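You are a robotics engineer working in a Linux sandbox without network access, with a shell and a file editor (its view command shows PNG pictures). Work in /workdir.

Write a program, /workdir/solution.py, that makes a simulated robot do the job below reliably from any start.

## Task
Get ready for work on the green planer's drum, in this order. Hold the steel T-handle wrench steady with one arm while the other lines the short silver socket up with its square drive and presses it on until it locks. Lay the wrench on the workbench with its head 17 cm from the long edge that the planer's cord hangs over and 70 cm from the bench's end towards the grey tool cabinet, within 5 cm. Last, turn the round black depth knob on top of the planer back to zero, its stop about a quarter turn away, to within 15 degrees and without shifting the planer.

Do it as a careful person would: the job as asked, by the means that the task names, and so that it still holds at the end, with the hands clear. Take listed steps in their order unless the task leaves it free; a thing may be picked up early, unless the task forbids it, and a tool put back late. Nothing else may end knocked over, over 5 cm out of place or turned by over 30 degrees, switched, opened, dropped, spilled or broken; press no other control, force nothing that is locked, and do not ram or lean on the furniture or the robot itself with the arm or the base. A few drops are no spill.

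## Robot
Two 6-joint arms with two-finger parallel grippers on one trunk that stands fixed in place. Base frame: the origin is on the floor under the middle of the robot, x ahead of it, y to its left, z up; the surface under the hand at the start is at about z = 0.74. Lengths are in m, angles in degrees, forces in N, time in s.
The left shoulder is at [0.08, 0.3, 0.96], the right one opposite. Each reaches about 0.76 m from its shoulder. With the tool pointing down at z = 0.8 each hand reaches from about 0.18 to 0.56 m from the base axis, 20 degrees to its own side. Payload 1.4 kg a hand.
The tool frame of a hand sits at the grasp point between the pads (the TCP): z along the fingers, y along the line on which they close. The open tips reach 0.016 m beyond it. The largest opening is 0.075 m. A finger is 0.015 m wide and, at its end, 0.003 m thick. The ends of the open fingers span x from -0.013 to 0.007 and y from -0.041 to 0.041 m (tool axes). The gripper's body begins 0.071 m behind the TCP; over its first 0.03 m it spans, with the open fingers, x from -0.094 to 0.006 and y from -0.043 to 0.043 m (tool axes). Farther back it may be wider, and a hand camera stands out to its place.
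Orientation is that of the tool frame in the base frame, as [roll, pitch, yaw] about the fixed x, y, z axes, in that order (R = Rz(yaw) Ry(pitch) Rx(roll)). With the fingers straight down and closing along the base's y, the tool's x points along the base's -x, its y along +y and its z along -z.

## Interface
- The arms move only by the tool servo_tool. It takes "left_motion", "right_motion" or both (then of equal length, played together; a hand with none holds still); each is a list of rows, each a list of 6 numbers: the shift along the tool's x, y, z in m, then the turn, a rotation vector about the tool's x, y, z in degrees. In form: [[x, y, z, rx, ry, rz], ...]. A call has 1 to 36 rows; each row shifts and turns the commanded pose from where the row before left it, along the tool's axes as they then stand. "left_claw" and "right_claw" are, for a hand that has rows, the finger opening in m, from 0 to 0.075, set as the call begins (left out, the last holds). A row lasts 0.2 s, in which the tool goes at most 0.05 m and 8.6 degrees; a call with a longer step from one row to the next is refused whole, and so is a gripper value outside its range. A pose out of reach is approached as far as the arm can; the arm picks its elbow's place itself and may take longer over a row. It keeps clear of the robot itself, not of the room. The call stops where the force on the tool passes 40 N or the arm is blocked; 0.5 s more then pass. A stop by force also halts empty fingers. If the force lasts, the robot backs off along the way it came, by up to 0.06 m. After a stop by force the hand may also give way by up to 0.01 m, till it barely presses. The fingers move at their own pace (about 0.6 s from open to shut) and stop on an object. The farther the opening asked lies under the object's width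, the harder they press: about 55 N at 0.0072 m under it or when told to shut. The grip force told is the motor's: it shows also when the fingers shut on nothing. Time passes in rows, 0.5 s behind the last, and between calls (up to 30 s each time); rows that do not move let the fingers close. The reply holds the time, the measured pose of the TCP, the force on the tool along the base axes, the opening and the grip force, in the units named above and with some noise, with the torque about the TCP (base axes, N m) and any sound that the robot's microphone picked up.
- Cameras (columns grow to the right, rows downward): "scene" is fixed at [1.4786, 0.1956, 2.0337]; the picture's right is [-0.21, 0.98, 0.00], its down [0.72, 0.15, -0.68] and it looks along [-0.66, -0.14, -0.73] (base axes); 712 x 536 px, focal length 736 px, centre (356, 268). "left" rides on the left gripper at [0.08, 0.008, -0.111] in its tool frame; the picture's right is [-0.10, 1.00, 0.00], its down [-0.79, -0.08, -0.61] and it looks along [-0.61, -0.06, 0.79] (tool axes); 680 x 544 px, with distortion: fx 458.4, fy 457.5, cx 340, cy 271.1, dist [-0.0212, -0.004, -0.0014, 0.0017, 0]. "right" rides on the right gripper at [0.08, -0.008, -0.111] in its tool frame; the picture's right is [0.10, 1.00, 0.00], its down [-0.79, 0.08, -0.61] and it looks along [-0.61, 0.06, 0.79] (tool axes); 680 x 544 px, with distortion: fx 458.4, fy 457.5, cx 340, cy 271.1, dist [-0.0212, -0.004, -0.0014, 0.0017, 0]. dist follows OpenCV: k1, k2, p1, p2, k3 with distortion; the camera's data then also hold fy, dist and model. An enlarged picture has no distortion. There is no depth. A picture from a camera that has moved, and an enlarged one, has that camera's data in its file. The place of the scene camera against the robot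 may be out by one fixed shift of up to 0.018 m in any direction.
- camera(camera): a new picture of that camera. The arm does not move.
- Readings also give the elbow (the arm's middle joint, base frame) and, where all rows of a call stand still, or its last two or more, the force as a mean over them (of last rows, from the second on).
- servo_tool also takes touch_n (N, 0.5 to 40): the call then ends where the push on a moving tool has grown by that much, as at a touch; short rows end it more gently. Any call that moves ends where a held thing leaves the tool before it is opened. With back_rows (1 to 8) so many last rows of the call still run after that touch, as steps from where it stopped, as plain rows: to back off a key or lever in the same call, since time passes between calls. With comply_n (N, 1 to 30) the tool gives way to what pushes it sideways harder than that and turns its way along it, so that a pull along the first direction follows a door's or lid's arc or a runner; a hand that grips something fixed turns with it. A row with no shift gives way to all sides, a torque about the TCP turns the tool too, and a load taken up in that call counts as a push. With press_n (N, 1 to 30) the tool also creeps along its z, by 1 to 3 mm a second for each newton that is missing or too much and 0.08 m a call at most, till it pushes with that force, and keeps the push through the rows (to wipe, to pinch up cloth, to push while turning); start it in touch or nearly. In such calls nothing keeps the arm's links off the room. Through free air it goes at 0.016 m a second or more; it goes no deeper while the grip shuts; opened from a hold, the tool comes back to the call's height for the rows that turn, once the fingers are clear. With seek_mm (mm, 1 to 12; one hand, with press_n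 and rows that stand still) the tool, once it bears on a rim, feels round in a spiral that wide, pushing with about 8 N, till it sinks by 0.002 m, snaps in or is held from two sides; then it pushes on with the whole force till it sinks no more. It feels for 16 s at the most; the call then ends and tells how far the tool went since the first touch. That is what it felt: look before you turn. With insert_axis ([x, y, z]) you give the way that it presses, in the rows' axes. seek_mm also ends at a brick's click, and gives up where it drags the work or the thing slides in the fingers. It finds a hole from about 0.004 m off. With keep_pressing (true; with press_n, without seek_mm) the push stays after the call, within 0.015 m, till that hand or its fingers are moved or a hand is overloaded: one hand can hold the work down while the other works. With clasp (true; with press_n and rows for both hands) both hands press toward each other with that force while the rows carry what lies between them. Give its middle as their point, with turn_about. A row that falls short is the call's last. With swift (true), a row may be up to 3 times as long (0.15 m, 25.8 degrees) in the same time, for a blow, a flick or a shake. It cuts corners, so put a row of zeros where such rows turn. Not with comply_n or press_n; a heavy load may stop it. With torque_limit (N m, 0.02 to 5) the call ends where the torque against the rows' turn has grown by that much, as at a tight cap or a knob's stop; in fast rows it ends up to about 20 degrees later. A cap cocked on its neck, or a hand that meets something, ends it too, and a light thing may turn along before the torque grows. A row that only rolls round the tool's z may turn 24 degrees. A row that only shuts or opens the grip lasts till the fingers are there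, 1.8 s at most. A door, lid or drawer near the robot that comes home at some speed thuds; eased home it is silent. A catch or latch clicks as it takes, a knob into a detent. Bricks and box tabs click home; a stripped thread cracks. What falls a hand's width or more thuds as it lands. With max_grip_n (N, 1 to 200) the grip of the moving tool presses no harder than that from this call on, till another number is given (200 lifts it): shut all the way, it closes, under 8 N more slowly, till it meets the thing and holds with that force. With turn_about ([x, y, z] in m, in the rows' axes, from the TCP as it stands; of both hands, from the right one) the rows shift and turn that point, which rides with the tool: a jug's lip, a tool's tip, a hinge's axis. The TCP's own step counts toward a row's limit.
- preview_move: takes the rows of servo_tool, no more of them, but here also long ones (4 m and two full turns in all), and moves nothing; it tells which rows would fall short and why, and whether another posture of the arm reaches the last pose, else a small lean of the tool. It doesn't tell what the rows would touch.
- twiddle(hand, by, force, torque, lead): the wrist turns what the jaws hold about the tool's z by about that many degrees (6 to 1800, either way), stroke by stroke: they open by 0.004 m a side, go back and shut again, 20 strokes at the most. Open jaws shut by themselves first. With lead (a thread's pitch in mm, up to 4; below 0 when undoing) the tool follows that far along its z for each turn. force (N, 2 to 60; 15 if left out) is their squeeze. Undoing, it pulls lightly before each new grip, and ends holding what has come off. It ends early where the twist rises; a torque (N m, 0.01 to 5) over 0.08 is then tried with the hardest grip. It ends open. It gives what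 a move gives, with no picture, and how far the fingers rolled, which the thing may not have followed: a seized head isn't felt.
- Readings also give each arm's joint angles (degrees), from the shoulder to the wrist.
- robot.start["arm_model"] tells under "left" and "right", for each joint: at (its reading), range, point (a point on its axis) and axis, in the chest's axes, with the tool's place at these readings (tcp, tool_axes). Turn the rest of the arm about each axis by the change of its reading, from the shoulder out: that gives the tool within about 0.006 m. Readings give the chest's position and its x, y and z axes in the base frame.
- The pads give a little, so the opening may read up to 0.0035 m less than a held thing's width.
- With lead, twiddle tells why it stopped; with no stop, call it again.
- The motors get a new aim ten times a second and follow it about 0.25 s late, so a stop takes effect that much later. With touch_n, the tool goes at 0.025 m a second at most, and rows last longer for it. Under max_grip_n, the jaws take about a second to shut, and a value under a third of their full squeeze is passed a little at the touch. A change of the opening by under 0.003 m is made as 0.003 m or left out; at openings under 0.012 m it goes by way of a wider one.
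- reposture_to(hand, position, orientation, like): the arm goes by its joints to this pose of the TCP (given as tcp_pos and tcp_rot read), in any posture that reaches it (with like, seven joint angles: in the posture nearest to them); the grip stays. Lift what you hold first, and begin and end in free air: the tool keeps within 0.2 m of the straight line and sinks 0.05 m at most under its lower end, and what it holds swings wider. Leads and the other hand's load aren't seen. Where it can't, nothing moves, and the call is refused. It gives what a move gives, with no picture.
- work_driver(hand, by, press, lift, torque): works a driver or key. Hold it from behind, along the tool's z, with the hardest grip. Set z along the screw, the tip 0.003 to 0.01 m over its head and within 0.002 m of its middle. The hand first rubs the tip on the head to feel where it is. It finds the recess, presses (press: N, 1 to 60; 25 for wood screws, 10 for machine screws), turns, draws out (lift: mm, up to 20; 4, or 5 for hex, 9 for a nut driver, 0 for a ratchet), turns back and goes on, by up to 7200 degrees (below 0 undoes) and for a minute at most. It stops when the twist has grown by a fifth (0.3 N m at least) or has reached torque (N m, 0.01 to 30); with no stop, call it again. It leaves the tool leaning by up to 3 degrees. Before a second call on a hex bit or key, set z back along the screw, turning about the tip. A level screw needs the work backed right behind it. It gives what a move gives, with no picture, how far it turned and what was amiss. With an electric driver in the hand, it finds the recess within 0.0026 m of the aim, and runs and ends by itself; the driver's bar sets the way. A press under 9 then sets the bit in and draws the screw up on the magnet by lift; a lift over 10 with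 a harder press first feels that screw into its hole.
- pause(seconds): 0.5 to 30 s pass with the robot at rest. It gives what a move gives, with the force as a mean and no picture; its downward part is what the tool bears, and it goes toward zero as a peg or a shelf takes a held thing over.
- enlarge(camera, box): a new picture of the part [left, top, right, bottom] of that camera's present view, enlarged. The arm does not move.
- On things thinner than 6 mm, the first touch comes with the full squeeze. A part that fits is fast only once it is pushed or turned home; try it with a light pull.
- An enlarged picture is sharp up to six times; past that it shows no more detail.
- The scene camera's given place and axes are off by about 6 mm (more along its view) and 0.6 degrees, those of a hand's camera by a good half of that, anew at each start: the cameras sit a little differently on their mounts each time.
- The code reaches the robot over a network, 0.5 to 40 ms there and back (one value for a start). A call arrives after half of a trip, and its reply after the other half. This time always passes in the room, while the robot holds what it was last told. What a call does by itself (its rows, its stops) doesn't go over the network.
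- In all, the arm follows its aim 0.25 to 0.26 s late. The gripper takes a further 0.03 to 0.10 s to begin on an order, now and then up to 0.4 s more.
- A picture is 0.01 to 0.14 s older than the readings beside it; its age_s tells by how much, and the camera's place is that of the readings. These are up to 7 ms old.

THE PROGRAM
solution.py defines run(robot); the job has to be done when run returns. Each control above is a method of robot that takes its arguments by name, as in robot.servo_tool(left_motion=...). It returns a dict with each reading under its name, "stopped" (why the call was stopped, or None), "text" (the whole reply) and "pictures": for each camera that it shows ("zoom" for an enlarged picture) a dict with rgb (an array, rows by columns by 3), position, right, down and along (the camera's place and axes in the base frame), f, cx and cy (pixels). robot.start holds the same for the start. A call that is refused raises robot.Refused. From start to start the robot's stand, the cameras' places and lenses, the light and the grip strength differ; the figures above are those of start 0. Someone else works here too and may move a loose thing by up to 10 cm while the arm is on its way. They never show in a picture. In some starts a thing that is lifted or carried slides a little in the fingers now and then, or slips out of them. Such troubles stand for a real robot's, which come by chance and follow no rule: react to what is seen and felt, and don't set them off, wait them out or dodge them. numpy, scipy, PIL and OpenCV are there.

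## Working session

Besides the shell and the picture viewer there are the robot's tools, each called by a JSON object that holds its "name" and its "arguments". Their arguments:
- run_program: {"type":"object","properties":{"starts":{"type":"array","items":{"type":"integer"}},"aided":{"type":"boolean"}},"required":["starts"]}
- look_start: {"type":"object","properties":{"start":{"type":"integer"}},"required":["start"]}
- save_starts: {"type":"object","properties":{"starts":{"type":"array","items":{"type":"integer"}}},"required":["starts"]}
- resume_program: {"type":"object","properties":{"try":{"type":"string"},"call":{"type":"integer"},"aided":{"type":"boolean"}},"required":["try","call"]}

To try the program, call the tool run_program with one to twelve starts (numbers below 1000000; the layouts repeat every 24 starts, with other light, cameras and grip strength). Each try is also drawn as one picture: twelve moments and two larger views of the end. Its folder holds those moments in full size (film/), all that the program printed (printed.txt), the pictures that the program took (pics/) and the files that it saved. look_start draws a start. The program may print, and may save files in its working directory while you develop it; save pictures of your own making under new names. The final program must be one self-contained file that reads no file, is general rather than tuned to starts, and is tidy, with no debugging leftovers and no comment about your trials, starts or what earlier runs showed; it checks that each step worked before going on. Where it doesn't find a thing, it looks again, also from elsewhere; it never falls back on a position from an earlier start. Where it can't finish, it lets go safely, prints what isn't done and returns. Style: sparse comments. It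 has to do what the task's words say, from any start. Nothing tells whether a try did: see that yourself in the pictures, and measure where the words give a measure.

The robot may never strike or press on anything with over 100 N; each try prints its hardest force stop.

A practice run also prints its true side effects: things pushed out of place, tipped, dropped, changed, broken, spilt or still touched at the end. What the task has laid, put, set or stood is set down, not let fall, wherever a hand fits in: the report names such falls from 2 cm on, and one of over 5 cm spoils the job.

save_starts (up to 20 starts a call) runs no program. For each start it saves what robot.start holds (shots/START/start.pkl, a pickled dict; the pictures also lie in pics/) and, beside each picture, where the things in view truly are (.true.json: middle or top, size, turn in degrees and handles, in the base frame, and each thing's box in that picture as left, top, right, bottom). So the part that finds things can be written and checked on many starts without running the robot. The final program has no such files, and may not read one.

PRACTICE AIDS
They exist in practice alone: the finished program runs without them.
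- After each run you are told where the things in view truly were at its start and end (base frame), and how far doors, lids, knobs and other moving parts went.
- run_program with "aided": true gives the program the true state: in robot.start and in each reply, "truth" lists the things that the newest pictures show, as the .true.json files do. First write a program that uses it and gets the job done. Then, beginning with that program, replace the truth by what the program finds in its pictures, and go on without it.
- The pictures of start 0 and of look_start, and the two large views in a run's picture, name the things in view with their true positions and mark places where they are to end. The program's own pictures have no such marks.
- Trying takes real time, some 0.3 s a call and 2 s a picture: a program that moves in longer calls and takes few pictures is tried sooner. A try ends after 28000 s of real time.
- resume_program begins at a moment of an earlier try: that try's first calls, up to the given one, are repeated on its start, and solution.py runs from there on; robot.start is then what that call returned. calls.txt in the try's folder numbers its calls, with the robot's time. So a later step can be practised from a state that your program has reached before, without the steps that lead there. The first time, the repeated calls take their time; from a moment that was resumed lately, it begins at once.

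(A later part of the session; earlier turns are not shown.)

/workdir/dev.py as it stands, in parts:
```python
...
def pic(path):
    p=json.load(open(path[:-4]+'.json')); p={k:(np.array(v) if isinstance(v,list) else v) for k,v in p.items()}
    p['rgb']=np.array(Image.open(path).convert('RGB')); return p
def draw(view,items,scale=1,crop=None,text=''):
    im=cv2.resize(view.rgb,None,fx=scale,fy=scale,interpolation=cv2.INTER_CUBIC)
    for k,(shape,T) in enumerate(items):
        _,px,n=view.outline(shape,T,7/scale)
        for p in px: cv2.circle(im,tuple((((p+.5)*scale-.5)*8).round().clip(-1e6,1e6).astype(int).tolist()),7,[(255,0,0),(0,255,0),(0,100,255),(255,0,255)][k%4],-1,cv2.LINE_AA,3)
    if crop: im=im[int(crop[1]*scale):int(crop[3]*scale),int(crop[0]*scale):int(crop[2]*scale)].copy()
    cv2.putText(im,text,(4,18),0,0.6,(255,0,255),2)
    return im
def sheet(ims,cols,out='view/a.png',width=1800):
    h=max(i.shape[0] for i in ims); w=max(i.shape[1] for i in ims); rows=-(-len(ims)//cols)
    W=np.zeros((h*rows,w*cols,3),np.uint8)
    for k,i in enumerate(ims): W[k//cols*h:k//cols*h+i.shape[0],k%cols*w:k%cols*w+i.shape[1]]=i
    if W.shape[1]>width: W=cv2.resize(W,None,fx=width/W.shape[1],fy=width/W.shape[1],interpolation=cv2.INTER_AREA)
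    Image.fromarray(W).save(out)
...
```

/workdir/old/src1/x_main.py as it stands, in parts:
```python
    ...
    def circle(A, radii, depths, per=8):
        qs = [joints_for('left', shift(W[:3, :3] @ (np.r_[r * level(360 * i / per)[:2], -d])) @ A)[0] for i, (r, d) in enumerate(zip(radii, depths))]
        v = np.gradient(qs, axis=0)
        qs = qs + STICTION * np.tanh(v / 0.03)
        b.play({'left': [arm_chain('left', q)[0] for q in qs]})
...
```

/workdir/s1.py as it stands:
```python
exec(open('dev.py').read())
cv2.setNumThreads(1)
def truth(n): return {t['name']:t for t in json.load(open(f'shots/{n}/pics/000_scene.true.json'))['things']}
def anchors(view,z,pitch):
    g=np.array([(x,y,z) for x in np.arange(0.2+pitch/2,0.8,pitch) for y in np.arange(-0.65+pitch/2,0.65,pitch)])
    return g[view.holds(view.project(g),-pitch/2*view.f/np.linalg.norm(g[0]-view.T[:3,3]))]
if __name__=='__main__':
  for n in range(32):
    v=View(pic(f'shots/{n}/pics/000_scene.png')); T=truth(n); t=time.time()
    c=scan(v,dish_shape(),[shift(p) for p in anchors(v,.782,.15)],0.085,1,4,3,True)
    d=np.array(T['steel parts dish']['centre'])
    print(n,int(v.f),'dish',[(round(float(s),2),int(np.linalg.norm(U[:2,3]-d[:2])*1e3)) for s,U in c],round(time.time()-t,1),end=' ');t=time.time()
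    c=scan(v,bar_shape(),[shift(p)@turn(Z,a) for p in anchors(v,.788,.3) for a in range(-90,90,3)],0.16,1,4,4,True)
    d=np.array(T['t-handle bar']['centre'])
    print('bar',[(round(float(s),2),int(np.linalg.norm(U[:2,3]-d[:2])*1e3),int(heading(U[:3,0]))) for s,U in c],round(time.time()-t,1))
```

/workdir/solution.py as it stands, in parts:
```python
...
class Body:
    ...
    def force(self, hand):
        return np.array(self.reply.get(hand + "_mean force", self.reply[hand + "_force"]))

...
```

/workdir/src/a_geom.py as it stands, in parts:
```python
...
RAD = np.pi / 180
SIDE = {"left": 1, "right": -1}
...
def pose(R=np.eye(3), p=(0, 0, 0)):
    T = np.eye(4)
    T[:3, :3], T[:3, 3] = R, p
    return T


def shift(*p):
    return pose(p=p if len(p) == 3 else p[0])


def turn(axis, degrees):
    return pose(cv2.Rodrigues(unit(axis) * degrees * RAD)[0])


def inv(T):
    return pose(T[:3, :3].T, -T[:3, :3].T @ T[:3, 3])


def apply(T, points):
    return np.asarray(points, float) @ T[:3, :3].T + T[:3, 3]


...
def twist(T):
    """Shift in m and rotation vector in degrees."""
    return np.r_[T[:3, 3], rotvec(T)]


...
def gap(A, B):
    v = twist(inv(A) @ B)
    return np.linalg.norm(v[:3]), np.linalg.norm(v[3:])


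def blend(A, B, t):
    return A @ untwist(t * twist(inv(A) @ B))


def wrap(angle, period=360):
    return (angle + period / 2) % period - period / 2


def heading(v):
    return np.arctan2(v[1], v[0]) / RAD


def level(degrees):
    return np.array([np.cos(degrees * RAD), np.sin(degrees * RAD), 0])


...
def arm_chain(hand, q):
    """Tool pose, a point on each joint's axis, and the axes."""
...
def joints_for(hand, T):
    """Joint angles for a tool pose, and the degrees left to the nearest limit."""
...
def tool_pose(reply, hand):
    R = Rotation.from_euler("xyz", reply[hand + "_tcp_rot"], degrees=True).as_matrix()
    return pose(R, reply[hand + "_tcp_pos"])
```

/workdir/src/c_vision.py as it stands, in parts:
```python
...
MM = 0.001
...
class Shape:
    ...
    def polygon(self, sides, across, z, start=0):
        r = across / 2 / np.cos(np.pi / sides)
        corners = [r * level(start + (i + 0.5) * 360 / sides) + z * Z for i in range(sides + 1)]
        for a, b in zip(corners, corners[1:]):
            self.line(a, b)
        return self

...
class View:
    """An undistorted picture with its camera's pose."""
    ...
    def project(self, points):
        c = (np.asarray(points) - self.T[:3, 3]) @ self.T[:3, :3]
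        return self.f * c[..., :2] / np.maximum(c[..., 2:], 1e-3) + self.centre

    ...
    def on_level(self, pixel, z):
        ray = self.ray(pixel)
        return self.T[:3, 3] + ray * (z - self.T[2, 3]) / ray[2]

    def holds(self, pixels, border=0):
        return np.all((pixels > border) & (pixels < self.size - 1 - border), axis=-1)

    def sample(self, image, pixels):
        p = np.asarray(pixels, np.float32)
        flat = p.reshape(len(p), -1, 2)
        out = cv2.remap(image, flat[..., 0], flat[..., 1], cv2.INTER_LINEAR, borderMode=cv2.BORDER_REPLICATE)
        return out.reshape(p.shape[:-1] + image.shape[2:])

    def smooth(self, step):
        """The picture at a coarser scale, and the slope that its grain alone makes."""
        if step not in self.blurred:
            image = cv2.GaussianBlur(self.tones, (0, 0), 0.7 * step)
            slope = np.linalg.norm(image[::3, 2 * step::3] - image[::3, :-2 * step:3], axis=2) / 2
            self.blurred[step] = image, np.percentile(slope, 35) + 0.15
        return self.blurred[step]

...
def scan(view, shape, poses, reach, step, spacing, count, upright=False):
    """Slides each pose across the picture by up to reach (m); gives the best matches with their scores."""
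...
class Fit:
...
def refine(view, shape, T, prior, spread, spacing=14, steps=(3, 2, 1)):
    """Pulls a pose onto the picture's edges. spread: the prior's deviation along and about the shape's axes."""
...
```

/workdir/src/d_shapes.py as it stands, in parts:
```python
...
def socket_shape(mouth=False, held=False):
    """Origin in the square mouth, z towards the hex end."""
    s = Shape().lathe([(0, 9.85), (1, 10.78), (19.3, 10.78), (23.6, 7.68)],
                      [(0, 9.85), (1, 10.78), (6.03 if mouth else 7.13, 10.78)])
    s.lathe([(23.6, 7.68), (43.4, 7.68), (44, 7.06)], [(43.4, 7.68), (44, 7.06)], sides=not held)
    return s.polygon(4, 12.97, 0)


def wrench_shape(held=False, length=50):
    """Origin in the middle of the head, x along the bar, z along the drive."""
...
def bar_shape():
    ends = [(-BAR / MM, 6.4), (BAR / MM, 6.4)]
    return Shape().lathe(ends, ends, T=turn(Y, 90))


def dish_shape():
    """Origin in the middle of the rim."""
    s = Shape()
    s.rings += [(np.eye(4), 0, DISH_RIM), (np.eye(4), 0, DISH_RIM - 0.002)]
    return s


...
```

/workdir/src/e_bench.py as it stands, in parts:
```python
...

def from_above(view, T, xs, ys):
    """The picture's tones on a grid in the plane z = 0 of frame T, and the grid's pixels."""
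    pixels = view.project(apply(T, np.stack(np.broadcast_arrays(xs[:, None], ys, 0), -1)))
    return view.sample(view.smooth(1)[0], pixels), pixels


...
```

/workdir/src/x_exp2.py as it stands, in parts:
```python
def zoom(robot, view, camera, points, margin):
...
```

View /workdir/view/a.png

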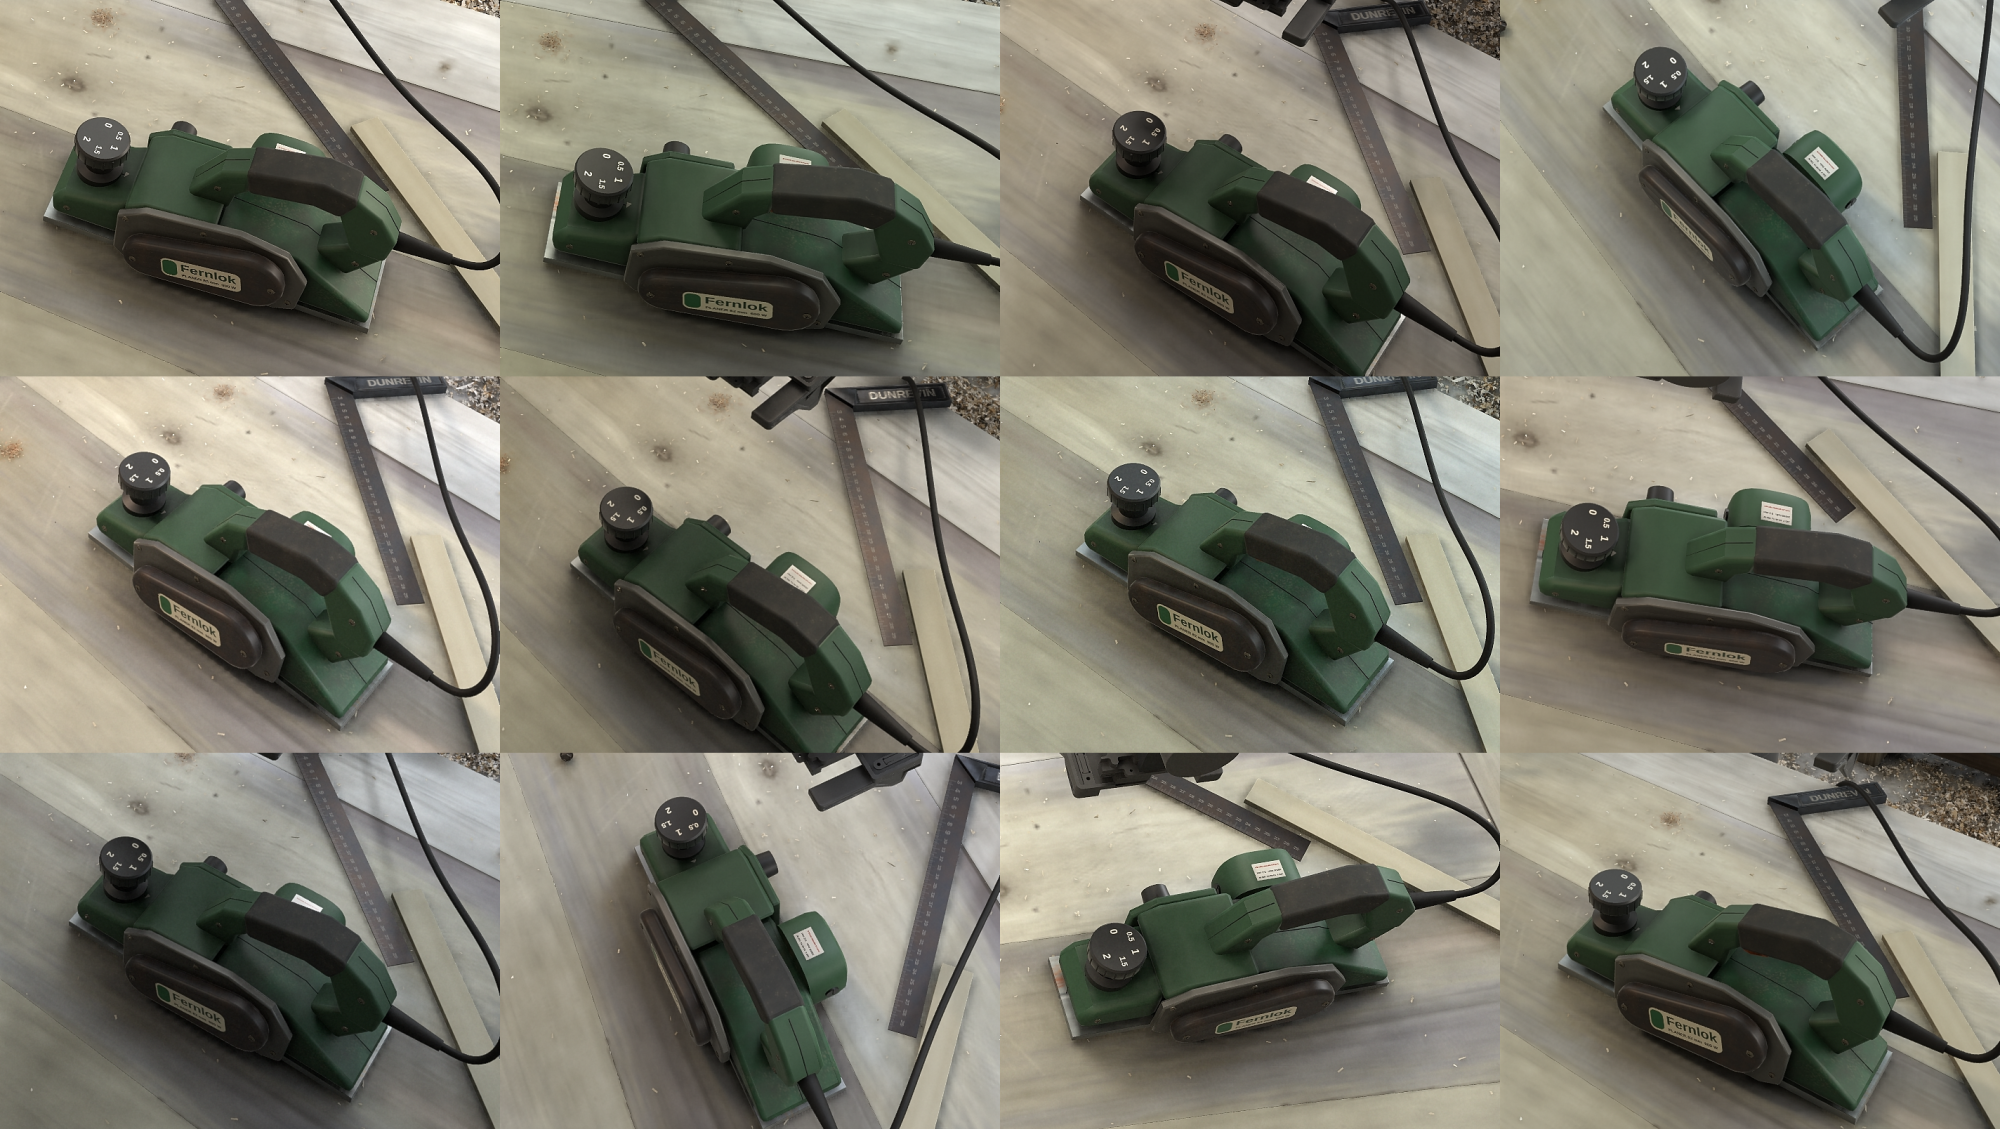

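```bash
cd /workdir; cat >> src/e_bench.py <<'E'


def read_dial(view, T, reach):
    """Finds the five white numbers on the knob's top near frame T; gives a score and a frame with x at the zero."""
    grid = np.arange(-reach, reach, MM)
    step = max(1, round(0.7 * MM * view.f / np.linalg.norm(T[:3, 3] - view.T[:3, 3])))
    light = cv2.GaussianBlur(from_above(view, T, grid, grid, step)[0][..., 0] ** 2, (0, 0), 1.6)
    light = np.pad(np.log(light), 24, mode="edge")
    number = cv2.GaussianBlur(light, (0, 0), 1.3)

    def ring(image, radius, angles):
        spots = [np.round(24 + radius * level(a)[:2]).astype(int) for a in angles]
        return np.array([image[i:i + len(grid), j:j + len(grid)] for i, j in spots])

    black = np.r_[ring(light, 4, range(0, 360, 90)), ring(light, 20.5, range(0, 360, 30))]
    black = (black.mean(0) + black.max(0)) / 2
    found = []
    for zero in range(0, 360, 3):
        numbers = ring(number, 14, range(zero, zero - 300, -60))
        blanks = ring(number, 14, [*range(zero + 30, zero - 300, -60), zero + 60])
        score = np.minimum(numbers.mean(0), numbers.min(0) + 0.15) - np.maximum(blanks.mean(0), black)
        i, j = np.unravel_index(score.argmax(), score.shape)
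        found.append((score[i, j], T @ shift(grid[i], grid[j], 0) @ turn(Z, zero)))
    return max(found, key=lambda f: f[0])


def green_parts(view, T, xs, ys):
    """Where the grid shows the planer's green, judged against the picture's own colour cast."""
    pixels = from_above(view, T, xs, ys)[1]
    r, g, b = np.moveaxis(np.log(view.sample(cv2.blur(view.rgb, (3, 3)), pixels) + 10.0), -1, 0)
    return (g - r > np.percentile(g - r, 30) + 0.2) & (g - b > 0.05) & view.holds(pixels)


def pointer_heading(view, knob):
    """The dial is read on the planer's long axis, on the side of the body."""
    grid = np.arange(-0.2, 0.2, MM)
    green = green_parts(view, shift(knob), grid, grid)
    tones = from_above(view, shift(knob), grid, grid)[0]
    gx, gy = (cv2.Sobel(cv2.GaussianBlur(tones, (0, 0), 1.2), cv2.CV_32F, a, 1 - a) for a in (0, 1))
    xx, yy, xy = (gx * gx).sum(2), (gy * gy).sum(2), (gx * gy).sum(2)
    near = maximum_filter(green, 5)
    angles = np.arctan2(2 * xy, xx - yy)[near] / 2 / RAD % 90
    votes = np.histogram(angles, 90, (0, 90), weights=np.minimum(np.sqrt(xx + yy), 30)[near])[0]
    square = gaussian_filter1d(votes, 1.5, mode="wrap").argmax() + 0.5
    body = heading(grid[np.argwhere(green)].mean(0))
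    return body + wrap(square - body, 90)
E
python - <<'E'
s=open('/workdir/src/e_bench.py').read()
s=s.replace("def from_above(view, T, xs, ys):","def from_above(view, T, xs, ys, step=1):").replace("view.sample(view.smooth(1)[0], pixels), pixels","view.sample(view.smooth(step)[0], pixels), pixels")
open('/workdir/src/e_bench.py','w').write(s)
E
cat > f1.py <<'E'
exec(open('s1.py').read().split("if __name__")[0])
ims=[]
for n in [3, 4, 5, 6, 7, 8, 9, 10, 12, 15, 17, 24]:
    fs=sorted(glob.glob(f'runs/017_start{n}/pics/*zoom.png')); T=truth(n)
    v=View(pic(fs[1])); t=time.time()
    mid=v.on_level(v.size/2,.836)
    s,K=read_dial(v,shift(mid),.24); t=time.time()-t
    k=np.array(T['planer depth knob']['centre'])
    s2,K2=read_dial(v,shift(K[:3,3]+[0,.17,0]),.14)
    v0=View(pic(fs[0])); s3,_=read_dial(v0,shift(v0.on_level(v0.size/2,.836)),.2)
    print(n,'%.2f (%.2f %.2f)'%(s,s2,s3),((K[:2,3]-k[:2])*1e3).round(),'zero %.0f'%heading(K[:3,0]),'ptr %.1f'%pointer_heading(v,K[:3,3]),'%.1fs'%t)
ims=[]
for n in range(72):
    v=View(pic(f'shots/{n}/pics/000_scene.png')); T=truth(n)
    xs,ys=np.arange(.25,.9,.005),np.arange(-.7,.8,.005)
    g=green_parts(v,shift(0,0,.81),xs,ys)
    d=cv2.GaussianBlur(g.astype(np.float32),(0,0),14); i,j=np.unravel_index(d.argmax(),d.shape)
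    print(n,'%.2f'%d.max(),((np.array([xs[i],ys[j]])-T['electric planer']['centre'][:2])*1e3).round(),end=' | ' if n%8!=7 else '\n')
E
python f1.py
```

```text
3 0.25 (0.20 0.16) [ 1. -6.] zero 180 ptr 91.5 0.2s
4 0.29 (0.25 0.18) [ 25. 322.] zero -153 ptr -121.5 0.2s
5 0.27 (0.24 0.16) [ 8. 18.] zero 180 ptr 90.5 0.2s
6 0.42 (0.16 0.16) [-15.  -5.] zero 180 ptr 91.5 0.2s
7 0.39 (0.23 0.30) [-15.  -5.] zero 180 ptr 90.5 0.2s
8 0.35 (0.15 0.13) [ 8. -9.] zero 180 ptr 91.5 0.2s
9 0.26 (0.23 0.14) [-10.  -6.] zero 180 ptr 91.5 0.2s
10 0.44 (0.17 0.19) [ -5. -10.] zero 180 ptr 90.5 0.2s
12 0.37 (0.23 0.16) [-16. -10.] zero 180 ptr 91.5 0.2s
15 0.37 (0.15 0.12) [ 2. -2.] zero 180 ptr 90.5 0.2s
17 0.38 (0.24 0.18) [-15.   9.] zero 180 ptr 92.5 0.2s
24 0.29 (0.19 0.24) [17.  3.] zero 180 ptr 101.5 0.2s
0 0.28 [ -4. -38.] | 1 0.30 [ 25. -69.] | 2 0.34 [15.  2.] | 3 0.31 [ 11. -38.] | 4 0.30 [20. -9.] | 5 0.23 [15. 12.] | 6 0.31 [ -9. -13.] | 7 0.34 [-5. 31.]
8 0.23 [ 10. -28.] | 9 0.36 [ 0. 31.] | 10 0.34 [  0. -43.] | 11 0.30 [  5. -33.] | 12 0.23 [-10.  17.] | 13 0.32 [  5. -28.] | 14 0.36 [ 5. 42.] | 15 0.26 [ 0. 17.]
16 0.29 [ -5. -18.] | 17 0.32 [-15. -38.] | 18 0.36 [ -5. -13.] | 19 0.33 [  0. -18.] | 20 0.31 [  0. -13.] | 21 0.34 [ 25. -38.] | 22 0.29 [  0. -48.] | 23 0.31 [-10. -43.]
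24 0.35 [21. 37.] | 25 0.33 [ 10. -29.] | 26 0.33 [ -5. -23.] | 27 0.25 [11. 52.] | 28 0.34 [ 5. 56.] | 29 0.29 [  0. -28.] | 30 0.35 [-14. -33.] | 31 0.30 [15.  6.]
32 0.25 [-10. -38.] | 33 0.16 [20.  1.] | 34 0.30 [  5. -13.] | 35 0.23 [  0. -83.] | 36 0.34 [ 20. -38.] | 37 0.31 [ -5. -13.] | 38 0.30 [25. 27.] | 39 0.27 [  5. -63.]
40 0.31 [25. 32.] | 41 0.33 [20.  2.] | 42 0.30 [-10.  -3.] | 43 0.34 [  5. -23.] | 44 0.34 [-30. -43.] | 45 0.33 [  5. -43.] | 46 0.22 [ 5. 72.] | 47 0.31 [-25.  -8.]
48 0.27 [16. -8.] | 49 0.34 [-10. -39.] | 50 0.34 [-20. -53.] | 51 0.33 [11. 22.] | 52 0.22 [-10. -54.] | 53 0.29 [-10. -33.] | 54 0.31 [ 1. -3.] | 55 0.33 [ 15. -54.]
56 0.35 [ 10. -33.] | 57 0.27 [20. 41.] | 58 0.36 [-10. -38.] | 59 0.30 [  0. -33.] | 60 0.32 [ 10. -23.] | 61 0.34 [ 10. -33.] | 62 0.34 [25. 27.] | 63 0.31 [20. 62.]
64 0.35 [-10. -33.] | 65 0.31 [ 5. -8.] | 66 0.30 [-15. -58.] | 67 0.32 [  5. -18.] | 68 0.34 [  5. -43.] | 69 0.30 [ 10. -48.] | 70 0.30 [ 30. -58.] | 71 0.25 [-10. -38.]
```

```bash
cd /workdir; cat > f2.py <<'E'
exec(open('s1.py').read().split("if __name__")[0])
ims=[]
for n in [3, 4, 5, 6, 7, 8, 9, 10, 12, 15, 17, 24]:
    fs=sorted(glob.glob(f'runs/017_start{n}/pics/*zoom.png')); T=truth(n)
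    v=View(pic(fs[1])); k=np.array(T['planer depth knob']['centre']); k[2]=.836
    s,K=read_dial(v,shift(k),.05)
    g=np.arange(-.03,.03,.0002)
    px=from_above(v,K,g,g)[1]; im=v.sample(v.rgb,px); 
    for r in (14,20.5,23.6): cv2.circle(im,(150,150),int(r*5),(255,0,0),1)
    ims.append(im)
sheet(ims,6)
E
python f2.py
```

```text
(no output)
```

View /workdir/view/a.png

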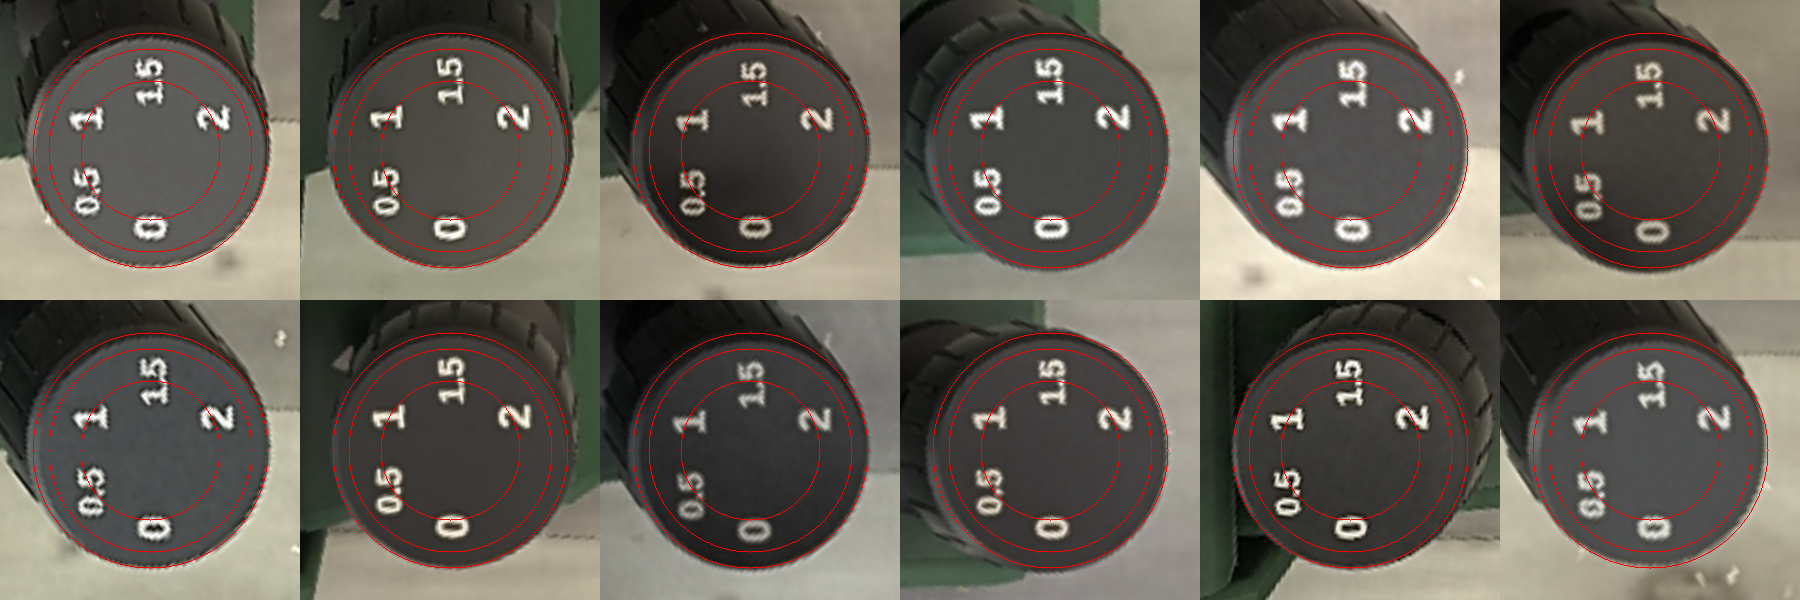

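```bash
cd /workdir; python - <<'E'
s=open('/workdir/src/e_bench.py').read()
i=s.index('def read_dial'); j=s.index('def green_parts')
s=s[:i]+'''def read_dial(view, T, reach):
    """Finds the five white numbers on the knob's top near frame T; gives a score and a frame with x at the zero."""
    grid = np.arange(-reach - 0.021, reach + 0.021, MM)
    step = max(1, round(0.7 * MM * view.f / np.linalg.norm(T[:3, 3] - view.T[:3, 3])))
    light = cv2.GaussianBlur(from_above(view, T, grid, grid, step)[0][..., 0], (0, 0), 1.8) / 100
    face = np.hypot(*np.mgrid[-19:20, -19:20]) < 19.5
    mean, square = (cv2.filter2D(m, -1, face / face.sum())[21:-21, 21:-21] for m in (light, light ** 2))
    spread = np.sqrt(np.maximum(square - mean ** 2, 0) + 0.03 ** 2)
    found = []
    for zero in range(0, 360, 2):
        spots = [np.round(21 + 14.7 * level(zero - 60 * k)[:2]).astype(int) for k in range(5)]
        numbers = np.array([light[i:i + len(mean), j:j + len(mean)] for i, j in spots])
        score = ((numbers.mean(0) + numbers.min(0)) / 2 - mean) / spread
        i, j = np.unravel_index(score.argmax(), score.shape)
        found.append((score[i, j], T @ shift(grid[i + 21], grid[j + 21], 0) @ turn(Z, zero)))
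    return max(found, key=lambda f: f[0])


'''+s[j:]
open('/workdir/src/e_bench.py','w').write(s)
E
sed -i '/^ims=\[\]$/,$!b' f1.py; python - <<'E'
s=open('/workdir/f1.py').read()
i=s.rindex('ims=[]')
open('/workdir/f1.py','w').write(s[:i])
E
python f1.py
```

```text
3 2.47 (0.84 1.08) [ 1. -6.] zero 180 ptr 91.5 0.2s
4 2.20 (0.84 0.91) [18.  5.] zero 180 ptr 90.5 0.2s
5 1.36 (0.95 0.90) [ 7. 17.] zero 176 ptr 90.5 0.2s
6 2.56 (0.84 1.01) [-15.  -5.] zero 180 ptr 91.5 0.2s
7 2.50 (0.90 1.30) [-16.  -6.] zero 180 ptr 90.5 0.2s
8 2.26 (1.00 1.04) [  8. -10.] zero 180 ptr 91.5 0.2s
9 2.44 (1.01 1.29) [-10.  -6.] zero 180 ptr 91.5 0.2s
10 2.58 (0.77 0.94) [ -5. -11.] zero 180 ptr 90.5 0.2s
12 2.16 (0.96 0.84) [-17. -11.] zero 180 ptr 91.5 0.2s
15 2.43 (0.96 1.01) [ 2. -3.] zero 180 ptr 90.5 0.2s
17 2.21 (0.90 0.84) [-15.   9.] zero 180 ptr 92.5 0.2s
24 2.48 (0.94 1.37) [16.  2.] zero -176 ptr 101.5 0.2s
```

```bash
cd /workdir; python - <<'E'
s=open('/workdir/src/e_bench.py').read()
s=s.replace("""    light = cv2.GaussianBlur(from_above(view, T, grid, grid, step)[0][..., 0], (0, 0), 1.8) / 100
""","""    marks = cv2.morphologyEx(from_above(view, T, grid, grid, step)[0][..., 0], cv2.MORPH_TOPHAT, np.ones((7, 7)))
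    light = cv2.GaussianBlur(marks, (0, 0), 1.8)
""").replace("+ 0.03 ** 2)","+ 6 ** 2)")
open('/workdir/src/e_bench.py','w').write(s)
E
python f1.py
cat > f3.py <<'E'
exec(open('s1.py').read().split("if __name__")[0])
ims=[]
SO=socket_shape().polygon(6,10.2,44,30)
for n in [3, 4, 5, 6, 7, 8, 9, 10, 12, 15, 17, 24]:
    fs=sorted(glob.glob(f'runs/017_start{n}/pics/*zoom.png')); T=truth(n)
    v=View(pic(fs[0])); t=time.time()
    k=np.array(T['ten millimetre socket']['centre'])
    c=scan(v,socket_shape(),[shift(p) for p in anchors(v,.74,.15)],0.085,1,3,6,True)
    F=[refine(v,socket_shape(),U,U,[.004,.004,.002,1,1,.01],5,(1,1)) for s,U in c]
    print(n,'sock',[(round(float(s),2),round(float(f.score),2),int(np.linalg.norm(U[:2,3]-k[:2])*1e3)) for (s,U),f in zip(c,F)][:4],round(time.time()-t,1)); t=time.time()
    d=scan(v,dish_shape(),[shift(p) for p in anchors(v,.782,.15)],0.085,1,4,3,True)
    k=np.array(T['t-handle bar']['centre'])
    c=scan(v,bar_shape(),[shift(d[0][1][:3,3]+[0,0,.006])@turn(Z,a) for a in np.arange(-90,90,1.5)],0.08,1,4,4,True)
    print('   dish',[round(float(s),2) for s,U in d],'bar',[(round(float(s),2),int(np.linalg.norm(U[:2,3]-k[:2])*1e3),int(heading(U[:3,0]))) for s,U in c],round(time.time()-t,1))
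E
python f3.py
```

```text
3 2.28 (0.82 0.88) [ 1. -6.] zero 180 ptr 91.5 0.2s
4 2.29 (0.82 0.55) [18.  5.] zero 180 ptr 90.5 0.2s
5 2.17 (0.82 1.04) [ 7. 17.] zero 180 ptr 90.5 0.2s
6 2.50 (0.55 0.81) [-15.  -5.] zero 180 ptr 91.5 0.2s
7 2.42 (0.82 1.28) [-15.  -6.] zero 180 ptr 90.5 0.2s
8 2.28 (0.72 0.77) [  8. -10.] zero 180 ptr 91.5 0.2s
9 2.28 (0.79 1.27) [-10.  -6.] zero 180 ptr 91.5 0.2s
10 2.43 (0.63 0.92) [ -5. -11.] zero 180 ptr 90.5 0.2s
12 2.36 (0.67 1.15) [-17. -11.] zero 180 ptr 91.5 0.2s
15 2.46 (0.68 0.93) [ 2. -3.] zero 180 ptr 90.5 0.2s
17 2.23 (0.76 0.92) [-16.   9.] zero 180 ptr 92.5 0.2s
24 2.37 (0.53 1.18) [16.  2.] zero -176 ptr 101.5 0.2s
3 sock [(0.53, 0.63, 13), (0.35, 0.52, 6), (0.25, 0.5, 302), (0.24, 0.34, 142)] 0.2
   dish [0.5, 0.29, 0.24] bar [(0.5, 16, -46), (0.48, 12, -46), (0.47, 14, -46), (0.37, 10, -44)] 0.5
4 sock [(0.51, 0.58, 18), (0.34, 0.51, 24), (0.25, 0.46, 223), (0.25, 0.52, 230)] 0.3
   dish [0.48, 0.16, 0.15] bar [(0.49, 27, -44), (0.48, 13, -44), (0.46, 18, -44), (0.31, 16, -43)] 0.5
5 sock [(0.53, 0.64, 27), (0.28, 0.49, 34), (0.24, 0.46, 261), (0.23, 0.46, 260)] 0.2
   dish [0.33, 0.27, 0.25] bar [(0.52, 27, -44), (0.5, 21, -44), (0.5, 23, -44), (0.32, 108, -86)] 0.5
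6 sock [(0.51, 0.56, 24), (0.24, 0.51, 269), (0.24, 0.4, 131), (0.23, 0.51, 271)] 0.2
   dish [0.49, 0.3, 0.14] bar [(0.46, 26, -44), (0.45, 19, -44), (0.44, 21, -44), (0.33, 49, -46)] 0.5
7 sock [(0.49, 0.6, 20), (0.23, 0.49, 261), (0.23, 0.4, 255), (0.22, 0.39, 249)] 0.2
   dish [0.47, 0.27, 0.26] bar [(0.5, 23, -44), (0.49, 18, -44), (0.48, 19, -44), (0.33, 20, -43)] 0.5
8 sock [(0.54, 0.66, 19), (0.29, 0.53, 17), (0.24, 0.41, 258), (0.24, 0.41, 227)] 0.3
   dish [0.43, 0.27, 0.25] bar [(0.48, 7, -44), (0.46, 27, -44), (0.45, 19, -44), (0.41, 12, -43)] 0.5
9 sock [(0.53, 0.66, 15), (0.31, 0.49, 7), (0.25, 0.44, 246), (0.24, 0.43, 289)] 0.3
   dish [0.47, 0.28, 0.25] bar [(0.52, 17, -44), (0.51, 18, -44), (0.5, 14, -44), (0.42, 14, -43)] 0.5
10 sock [(0.5, 0.56, 16), (0.24, 0.37, 192), (0.21, 0.34, 138), (0.21, 0.35, 141)] 0.2
   dish [0.31, 0.3, 0.28] bar [(0.49, 18, -44), (0.47, 16, -44), (0.46, 15, -44), (0.28, 14, -43)] 0.5
12 sock [(0.48, 0.64, 16), (0.26, 0.48, 8), (0.25, 0.51, 258), (0.24, 0.52, 247)] 0.3
   dish [0.31, 0.29, 0.26] bar [(0.47, 18, -43), (0.46, 21, -43), (0.45, 18, -43), (0.37, 20, -44)] 0.5
15 sock [(0.54, 0.65, 4), (0.25, 0.34, 109), (0.22, 0.46, 236), (0.21, 0.31, 143)] 0.2
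   dish [0.47, 0.35, 0.24] bar [(0.44, 9, -44), (0.42, 6, -44), (0.41, 14, -44), (0.35, 6, -46)] 0.5
17 sock [(0.46, 0.46, 17), (0.27, 0.43, 161), (0.25, 0.39, 85), (0.23, 0.41, 107)] 0.2
   dish [0.41, 0.3, 0.23] bar [(0.46, 8, -44), (0.44, 26, -44), (0.43, 18, -44), (0.25, 26, -46)] 0.5
24 sock [(0.53, 0.63, 28), (0.23, 0.35, 254), (0.21, 0.48, 37), (0.2, 0.33, 133)] 0.2
   dish [0.46, 0.19, 0.19] bar [(0.47, 27, -44), (0.46, 21, -44), (0.45, 24, -44), (0.38, 33, -43)] 0.5
```

```bash
cd /workdir; cat > src/b_body.py <<'E'


# ---------------------------------------------------------------- moving

STIFFNESS = np.array([80, 80, 80, 20, 20, 10]) * RAD    # N m per degree
STICTION = np.array([0.25, 0.85, 0.55, 0.5, 0.3, 0.3])  # degrees by which a joint trails its aim
OPEN = 0.075


class Trouble(Exception):
    pass


def eased(n):
    t = np.arange(1, n + 1) / n
    return t * t * (3 - 2 * t)


def yielding(hand, q, force, point):
    """Degrees by which the joints' aims must lead so that a point of the tool exerts a force."""
    T, points, axes = arm_chain(hand, q)
    return (axes * np.cross(apply(T, point) - points, force)).sum(1) / STIFFNESS


def rows_for(A, B, pace):
    distance, angle = gap(A, B)
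    return int(3 + 2 * min(distance / 0.01, 1) + max(distance / 0.03, angle / 5.5) / pace)


class Body:
    """Both arms. Their soft joints rest off their aims, so the aims lead the wanted poses by friction and load."""

    def __init__(self, robot):
        self.robot, self.reply = robot, robot.start
        self.aim = {h: self.tool(h) for h in SIDE}
        self.want, self.home = dict(self.aim), dict(self.aim)
        self.rest = {h: self.joints(h) for h in SIDE}
        self.trim = {h: np.zeros(6) for h in SIDE}
        self.lead = {h: np.zeros(6) for h in SIDE}
        self.load = {h: (0, np.zeros(3)) for h in SIDE}
        self.heard = ""
        self.views = {c: View(p) for c, p in robot.start["pictures"].items()}
        self.mount = {h: inv(self.tool(h)) @ self.views[h].T for h in SIDE}

    def tool(self, hand):
        return tool_pose(self.reply, hand)

    def joints(self, hand):
        return joints_for(hand, self.tool(hand))[0]

    def width(self, hand):
        return self.reply[hand + "_grip_width"]

    def play(self, aims, **options):
        """Runs the hands through equally long lists of joint aims."""
        poses = {h: [self.aim[h]] + [arm_chain(h, q)[0] for q in path] for h, path in aims.items()}
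        rows = {h: [] for h in aims}
        for i in range(len(next(iter(aims.values())))):
            n = 1 + int(max(np.max(np.divide(gap(p[i], p[i + 1]), (0.049, 8.5))) for p in poses.values()))
            for h, p in poses.items():
                parts = [blend(p[i], p[i + 1], k / n) for k in range(n + 1)]
                rows[h] += [twist(inv(a) @ b).tolist() for a, b in zip(parts, parts[1:])]
        for i in range(0, len(next(iter(rows.values()))), 36):
            self.reply = self.robot.servo_tool(**{h + "_motion": r[i:i + 36] for h, r in rows.items()}, **options)
            self.heard += str(self.reply.get("heard") or "")
            if self.reply["stopped"]:
                for h in aims:
                    self.aim[h] = self.want[h] = self.tool(h)
                    self.rest[h] = self.joints(h)
                raise Trouble("a move was stopped: " + str(self.reply["stopped"]))
        self.aim.update({h: p[-1] for h, p in poses.items()})

    def follow(self, paths, pushes=None, **options):
        """Takes the hands through equally long lists of poses. pushes: for each pose, a force and its tool point."""
        aims = {}
        for h, path in paths.items():
            aims[h] = []
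            weight, centre = self.load[h]
            for i, T in enumerate(path):
                q = joints_for(h, T)[0]
                q = q + self.trim[h] + yielding(h, q, weight * Z, centre) + (yielding(h, q, *pushes[h][i]) if pushes else 0)
                self.lead[h] = np.clip(self.lead[h] + (q - self.rest[h]) / 0.1, -1, 1)
                self.rest[h] = q
                aims[h].append(q + STICTION * self.lead[h])
            aims[h] += [aims[h][-1], self.rest[h] + STICTION * self.lead[h] / 2]
            self.want[h] = path[-1]
        self.play(aims, **options)

    def move(self, hand, *poses, pace=1.0, claw=None, about=np.eye(4)):
        """Straight moves of a frame that rides with the tool; poses are those of the tool."""
        path, last = [], self.want[hand]
        for T in poses:
            path += [blend(last @ about, T @ about, t) @ inv(about) for t in eased(rows_for(last, T, pace))]
            last = T
        self.follow({hand: path}, **({} if claw is None else {hand + "_claw": claw}))

    def swing(self, hand, T, claw=None):
        """A move by the joints, for large turns of the wrist."""
        a, b = joints_for(hand, self.want[hand])[0], joints_for(hand, T)[0]
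        n = max(rows_for(self.want[hand], T, 1.0), int(np.abs(b - a).max() / 6))
        path = [arm_chain(hand, a + t * (b - a))[0] for t in eased(n)]
        self.follow({hand: path}, **({} if claw is None else {hand + "_claw": claw}))

    def settle(self, hand):
        """Trims the aims until the free hand rests where it is wanted."""
        for _ in range(2):
            distance, angle = gap(self.tool(hand), self.want[hand])
            if distance < 0.0025 and angle < 1.2:
                break
            self.trim[hand] += 0.7 * np.clip(joints_for(hand, self.want[hand])[0] - self.joints(hand), -2, 2)
            self.follow({hand: [self.want[hand]] * 2})

    def claw(self, hand, width, force=200):
        self.play({hand: [joints_for(hand, self.aim[hand])[0]] * 5}, max_grip_n=force, **{hand + "_claw": width})

    def lower(self, hand, T):
        """Goes down to about pose T, until the bench bears what the hand holds."""
        for depth in np.arange(-0.004, 0.035, 0.006):
            self.move(hand, shift(0, 0, -depth) @ T, pace=0.4)
            if self.tool(hand)[2, 3] - self.want[hand][2, 3] > 0.004:
                return
        raise Trouble("the bench was not felt")

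    def camera_pose(self, camera):
        return self.tool(camera) @ self.mount[camera] if camera in SIDE else self.views[camera].T

    def look(self, camera, points, margin):
        """An enlarged view that holds the points, with a margin in m around them."""
        whole = self.views[camera]
        whole.T = self.camera_pose(camera)
        pixels = whole.project(points)
        r = margin * whole.f / np.linalg.norm(np.asarray(points) - whole.T[:3, 3], axis=1, keepdims=True)
        low, high = (pixels - r).min(0), (pixels + r).max(0)
        half = np.clip(((high - low) / whole.size).max(), 1 / 6, 1) * whole.size / 2
        middle = np.clip((low + high) / 2, half, whole.size - half)
        box = np.r_[middle - half, middle + half].round().astype(int).tolist()
        return View(self.robot.enlarge(camera=camera, box=box)["pictures"]["zoom"])
E
cat >> src/c_vision.py <<'E'


def search(view, shape, guess, reach, spread, turns=(np.eye(4),), scales=(1,)):
    """The best fit within reach (m) of a guess, also trying it turned, and nearer or farther."""
    eye = view.T[:3, 3]
    step = int(np.clip(0.5 * MM * view.f / np.linalg.norm(guess[:3, 3] - eye), 2, 6))
    poses = [pose((guess @ T)[:3, :3], eye + s * (guess[:3, 3] - eye)) for T in turns for s in scales]
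    best = Fit(guess, 0, np.zeros((6, 6)))
    for score, T in scan(view, shape, poses, reach, step, 3 * step, 8):
        fit = refine(view, shape, T, pose(guess[:3, :3], T[:3, 3]), spread, 3 * step, (step, 2, 1))
        fit.score = (fit.score + score) / 2
        best = max(best, fit, key=lambda f: f.score)
    return best


def tilts(about_x, about_y=(0,), about_z=(0,)):
    return [turn(X, a) @ turn(Y, b) @ turn(Z, c) for a in about_x for b in about_y for c in about_z]
E
cat > f4.py <<'E'
exec(open('s1.py').read().split("if __name__")[0])
ims=[]
WR=wrench_shape()
for n in [3, 4, 5, 6, 7, 8, 9, 10, 12, 15, 17, 24]:
    fs=sorted(glob.glob(f'runs/017_start{n}/pics/*zoom.png')); T=truth(n)
    v=View(pic(fs[0])); t=time.time()
    k=np.array(T['t-handle bar']['centre'])
    mid=v.on_level(v.size/2,.788)
    c=scan(v,bar_shape(),[shift(mid+[a,b,0])@turn(Z,y) for a in (-.1,.1) for b in (-.1,.1) for y in np.arange(-90,90,2)],0.11,2,6,6,True)
    print(n,'bar',[(round(float(s),2),int(np.linalg.norm(U[:2,3]-k[:2])*1e3),int(heading(U[:3,0]))) for s,U in c],round(time.time()-t,1)); t=time.time()
    B=refine(v,bar_shape(),c[0][1],c[0][1],[.01,.004,.002,.01,.5,2],6,(2,1)).T
    h=scan(v,wrench_shape(length=14),[B@turn(X,a) for a in range(0,360,10)],0.03,1,3,6,True)
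    print('   head',[(round(float(s),2),int(np.linalg.norm(U[:2,3]-k[:2])*1e3),int(np.arctan2(U[:3,2]@B[:3,1],-U[2,2])/RAD)) for s,U in h],round(time.time()-t,1))
    p=v.project(B[:3,3]); ims.append(draw(v,[(WR,h[0][1])],3,[p[0]-50,p[1]-50,p[0]+50,p[1]+50]))
sheet(ims,6)
E
python f4.py
```

```text
3 bar [(0.44, 17, -45), (0.43, 12, -45), (0.41, 11, -45), (0.4, 30, -43), (0.4, 11, -43), (0.33, 68, -45)] 0.7
   head [(0.56, 13, -20), (0.55, 10, -10), (0.44, 17, -30), (0.43, 25, -49), (0.42, 20, -39), (0.36, 8, 0)] 0.3
4 bar [(0.43, 17, -43), (0.41, 30, -43), (0.41, 17, -43), (0.4, 21, -45), (0.33, 42, -45), (0.32, 81, -43)] 0.7
   head [(0.56, 20, -9), (0.53, 18, -19), (0.48, 15, -29), (0.48, 13, -39), (0.44, 13, -49), (0.34, 22, 0)] 0.2
5 bar [(0.46, 33, -45), (0.44, 25, -45), (0.42, 28, -43), (0.39, 24, -45), (0.38, 22, -45), (0.37, 70, -45)] 0.7
   head [(0.55, 22, -9), (0.52, 19, -19), (0.43, 9, -79), (0.41, 12, -89), (0.41, 17, -29), (0.41, 7, -59)] 0.2
6 bar [(0.44, 27, -45), (0.42, 24, -45), (0.41, 19, -45), (0.38, 38, -45), (0.36, 27, -45), (0.34, 21, -43)] 0.7
   head [(0.54, 23, -19), (0.5, 21, -9), (0.5, 27, -29), (0.5, 33, -49), (0.49, 30, -39), (0.42, 36, -59)] 0.2
7 bar [(0.45, 32, -45), (0.43, 23, -43), (0.42, 26, -45), (0.42, 19, -43), (0.36, 55, -45), (0.33, 46, -47)] 0.8
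   head [(0.51, 20, -19), (0.46, 18, -9), (0.39, 24, -29), (0.37, 37, -59), (0.37, 51, -89), (0.35, 27, -39)] 0.3
8 bar [(0.46, 12, -43), (0.45, 20, -43), (0.42, 14, -43), (0.42, 50, -43), (0.41, 28, -43), (0.39, 54, -43)] 0.8
   head [(0.53, 19, -10), (0.52, 20, -19), (0.42, 37, -79), (0.42, 22, -29), (0.41, 31, -59), (0.4, 27, -49)] 0.2
9 bar [(0.48, 25, -43), (0.47, 14, -43), (0.47, 15, -43), (0.46, 19, -43), (0.42, 15, -43), (0.41, 25, -41)] 0.8
   head [(0.54, 16, -19), (0.53, 14, -9), (0.43, 20, -29), (0.4, 43, -79), (0.4, 34, -59), (0.4, 48, -89)] 0.2
10 bar [(0.46, 27, -43), (0.45, 21, -43), (0.42, 16, -45), (0.42, 15, -43), (0.38, 17, -45), (0.34, 19, -47)] 0.8
   head [(0.49, 17, -19), (0.47, 14, -9), (0.46, 20, -29), (0.44, 24, -39), (0.38, 26, -49), (0.36, 11, 0)] 0.2
12 bar [(0.44, 25, -43), (0.43, 19, -43), (0.42, 17, -43), (0.38, 36, -43), (0.38, 53, -43), (0.37, 19, -43)] 0.8
   head [(0.53, 20, -20), (0.52, 17, -10), (0.45, 24, -30), (0.45, 45, -79), (0.41, 38, -59), (0.41, 33, -49)] 0.2
15 bar [(0.38, 6, -43), (0.37, 2, -43), (0.36, 23, -45), (0.36, 21, -45), (0.34, 31, -45), (0.34, 10, -43)] 0.7
   head [(0.52, 2, -10), (0.48, 5, -20), (0.39, 8, -30), (0.39, 1, 0), (0.35, 12, -40), (0.3, 15, -50)] 0.2
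17 bar [(0.43, 15, -45), (0.42, 34, -43), (0.4, 2, -43), (0.37, 6, -45), (0.32, 162, -89), (0.3, 20, -43)] 0.8
   head [(0.5, 15, -10), (0.43, 15, -20), (0.39, 15, 0), (0.39, 17, -30), (0.36, 19, -40), (0.33, 16, 159)] 0.3
24 bar [(0.42, 22, -43), (0.4, 24, -43), (0.37, 32, -43), (0.36, 65, -43), (0.35, 33, -43), (0.35, 28, -45)] 0.8
   head [(0.48, 22, -19), (0.45, 25, -9), (0.36, 19, -29), (0.33, 24, -99), (0.32, 29, 0), (0.31, 12, -59)] 0.3
```

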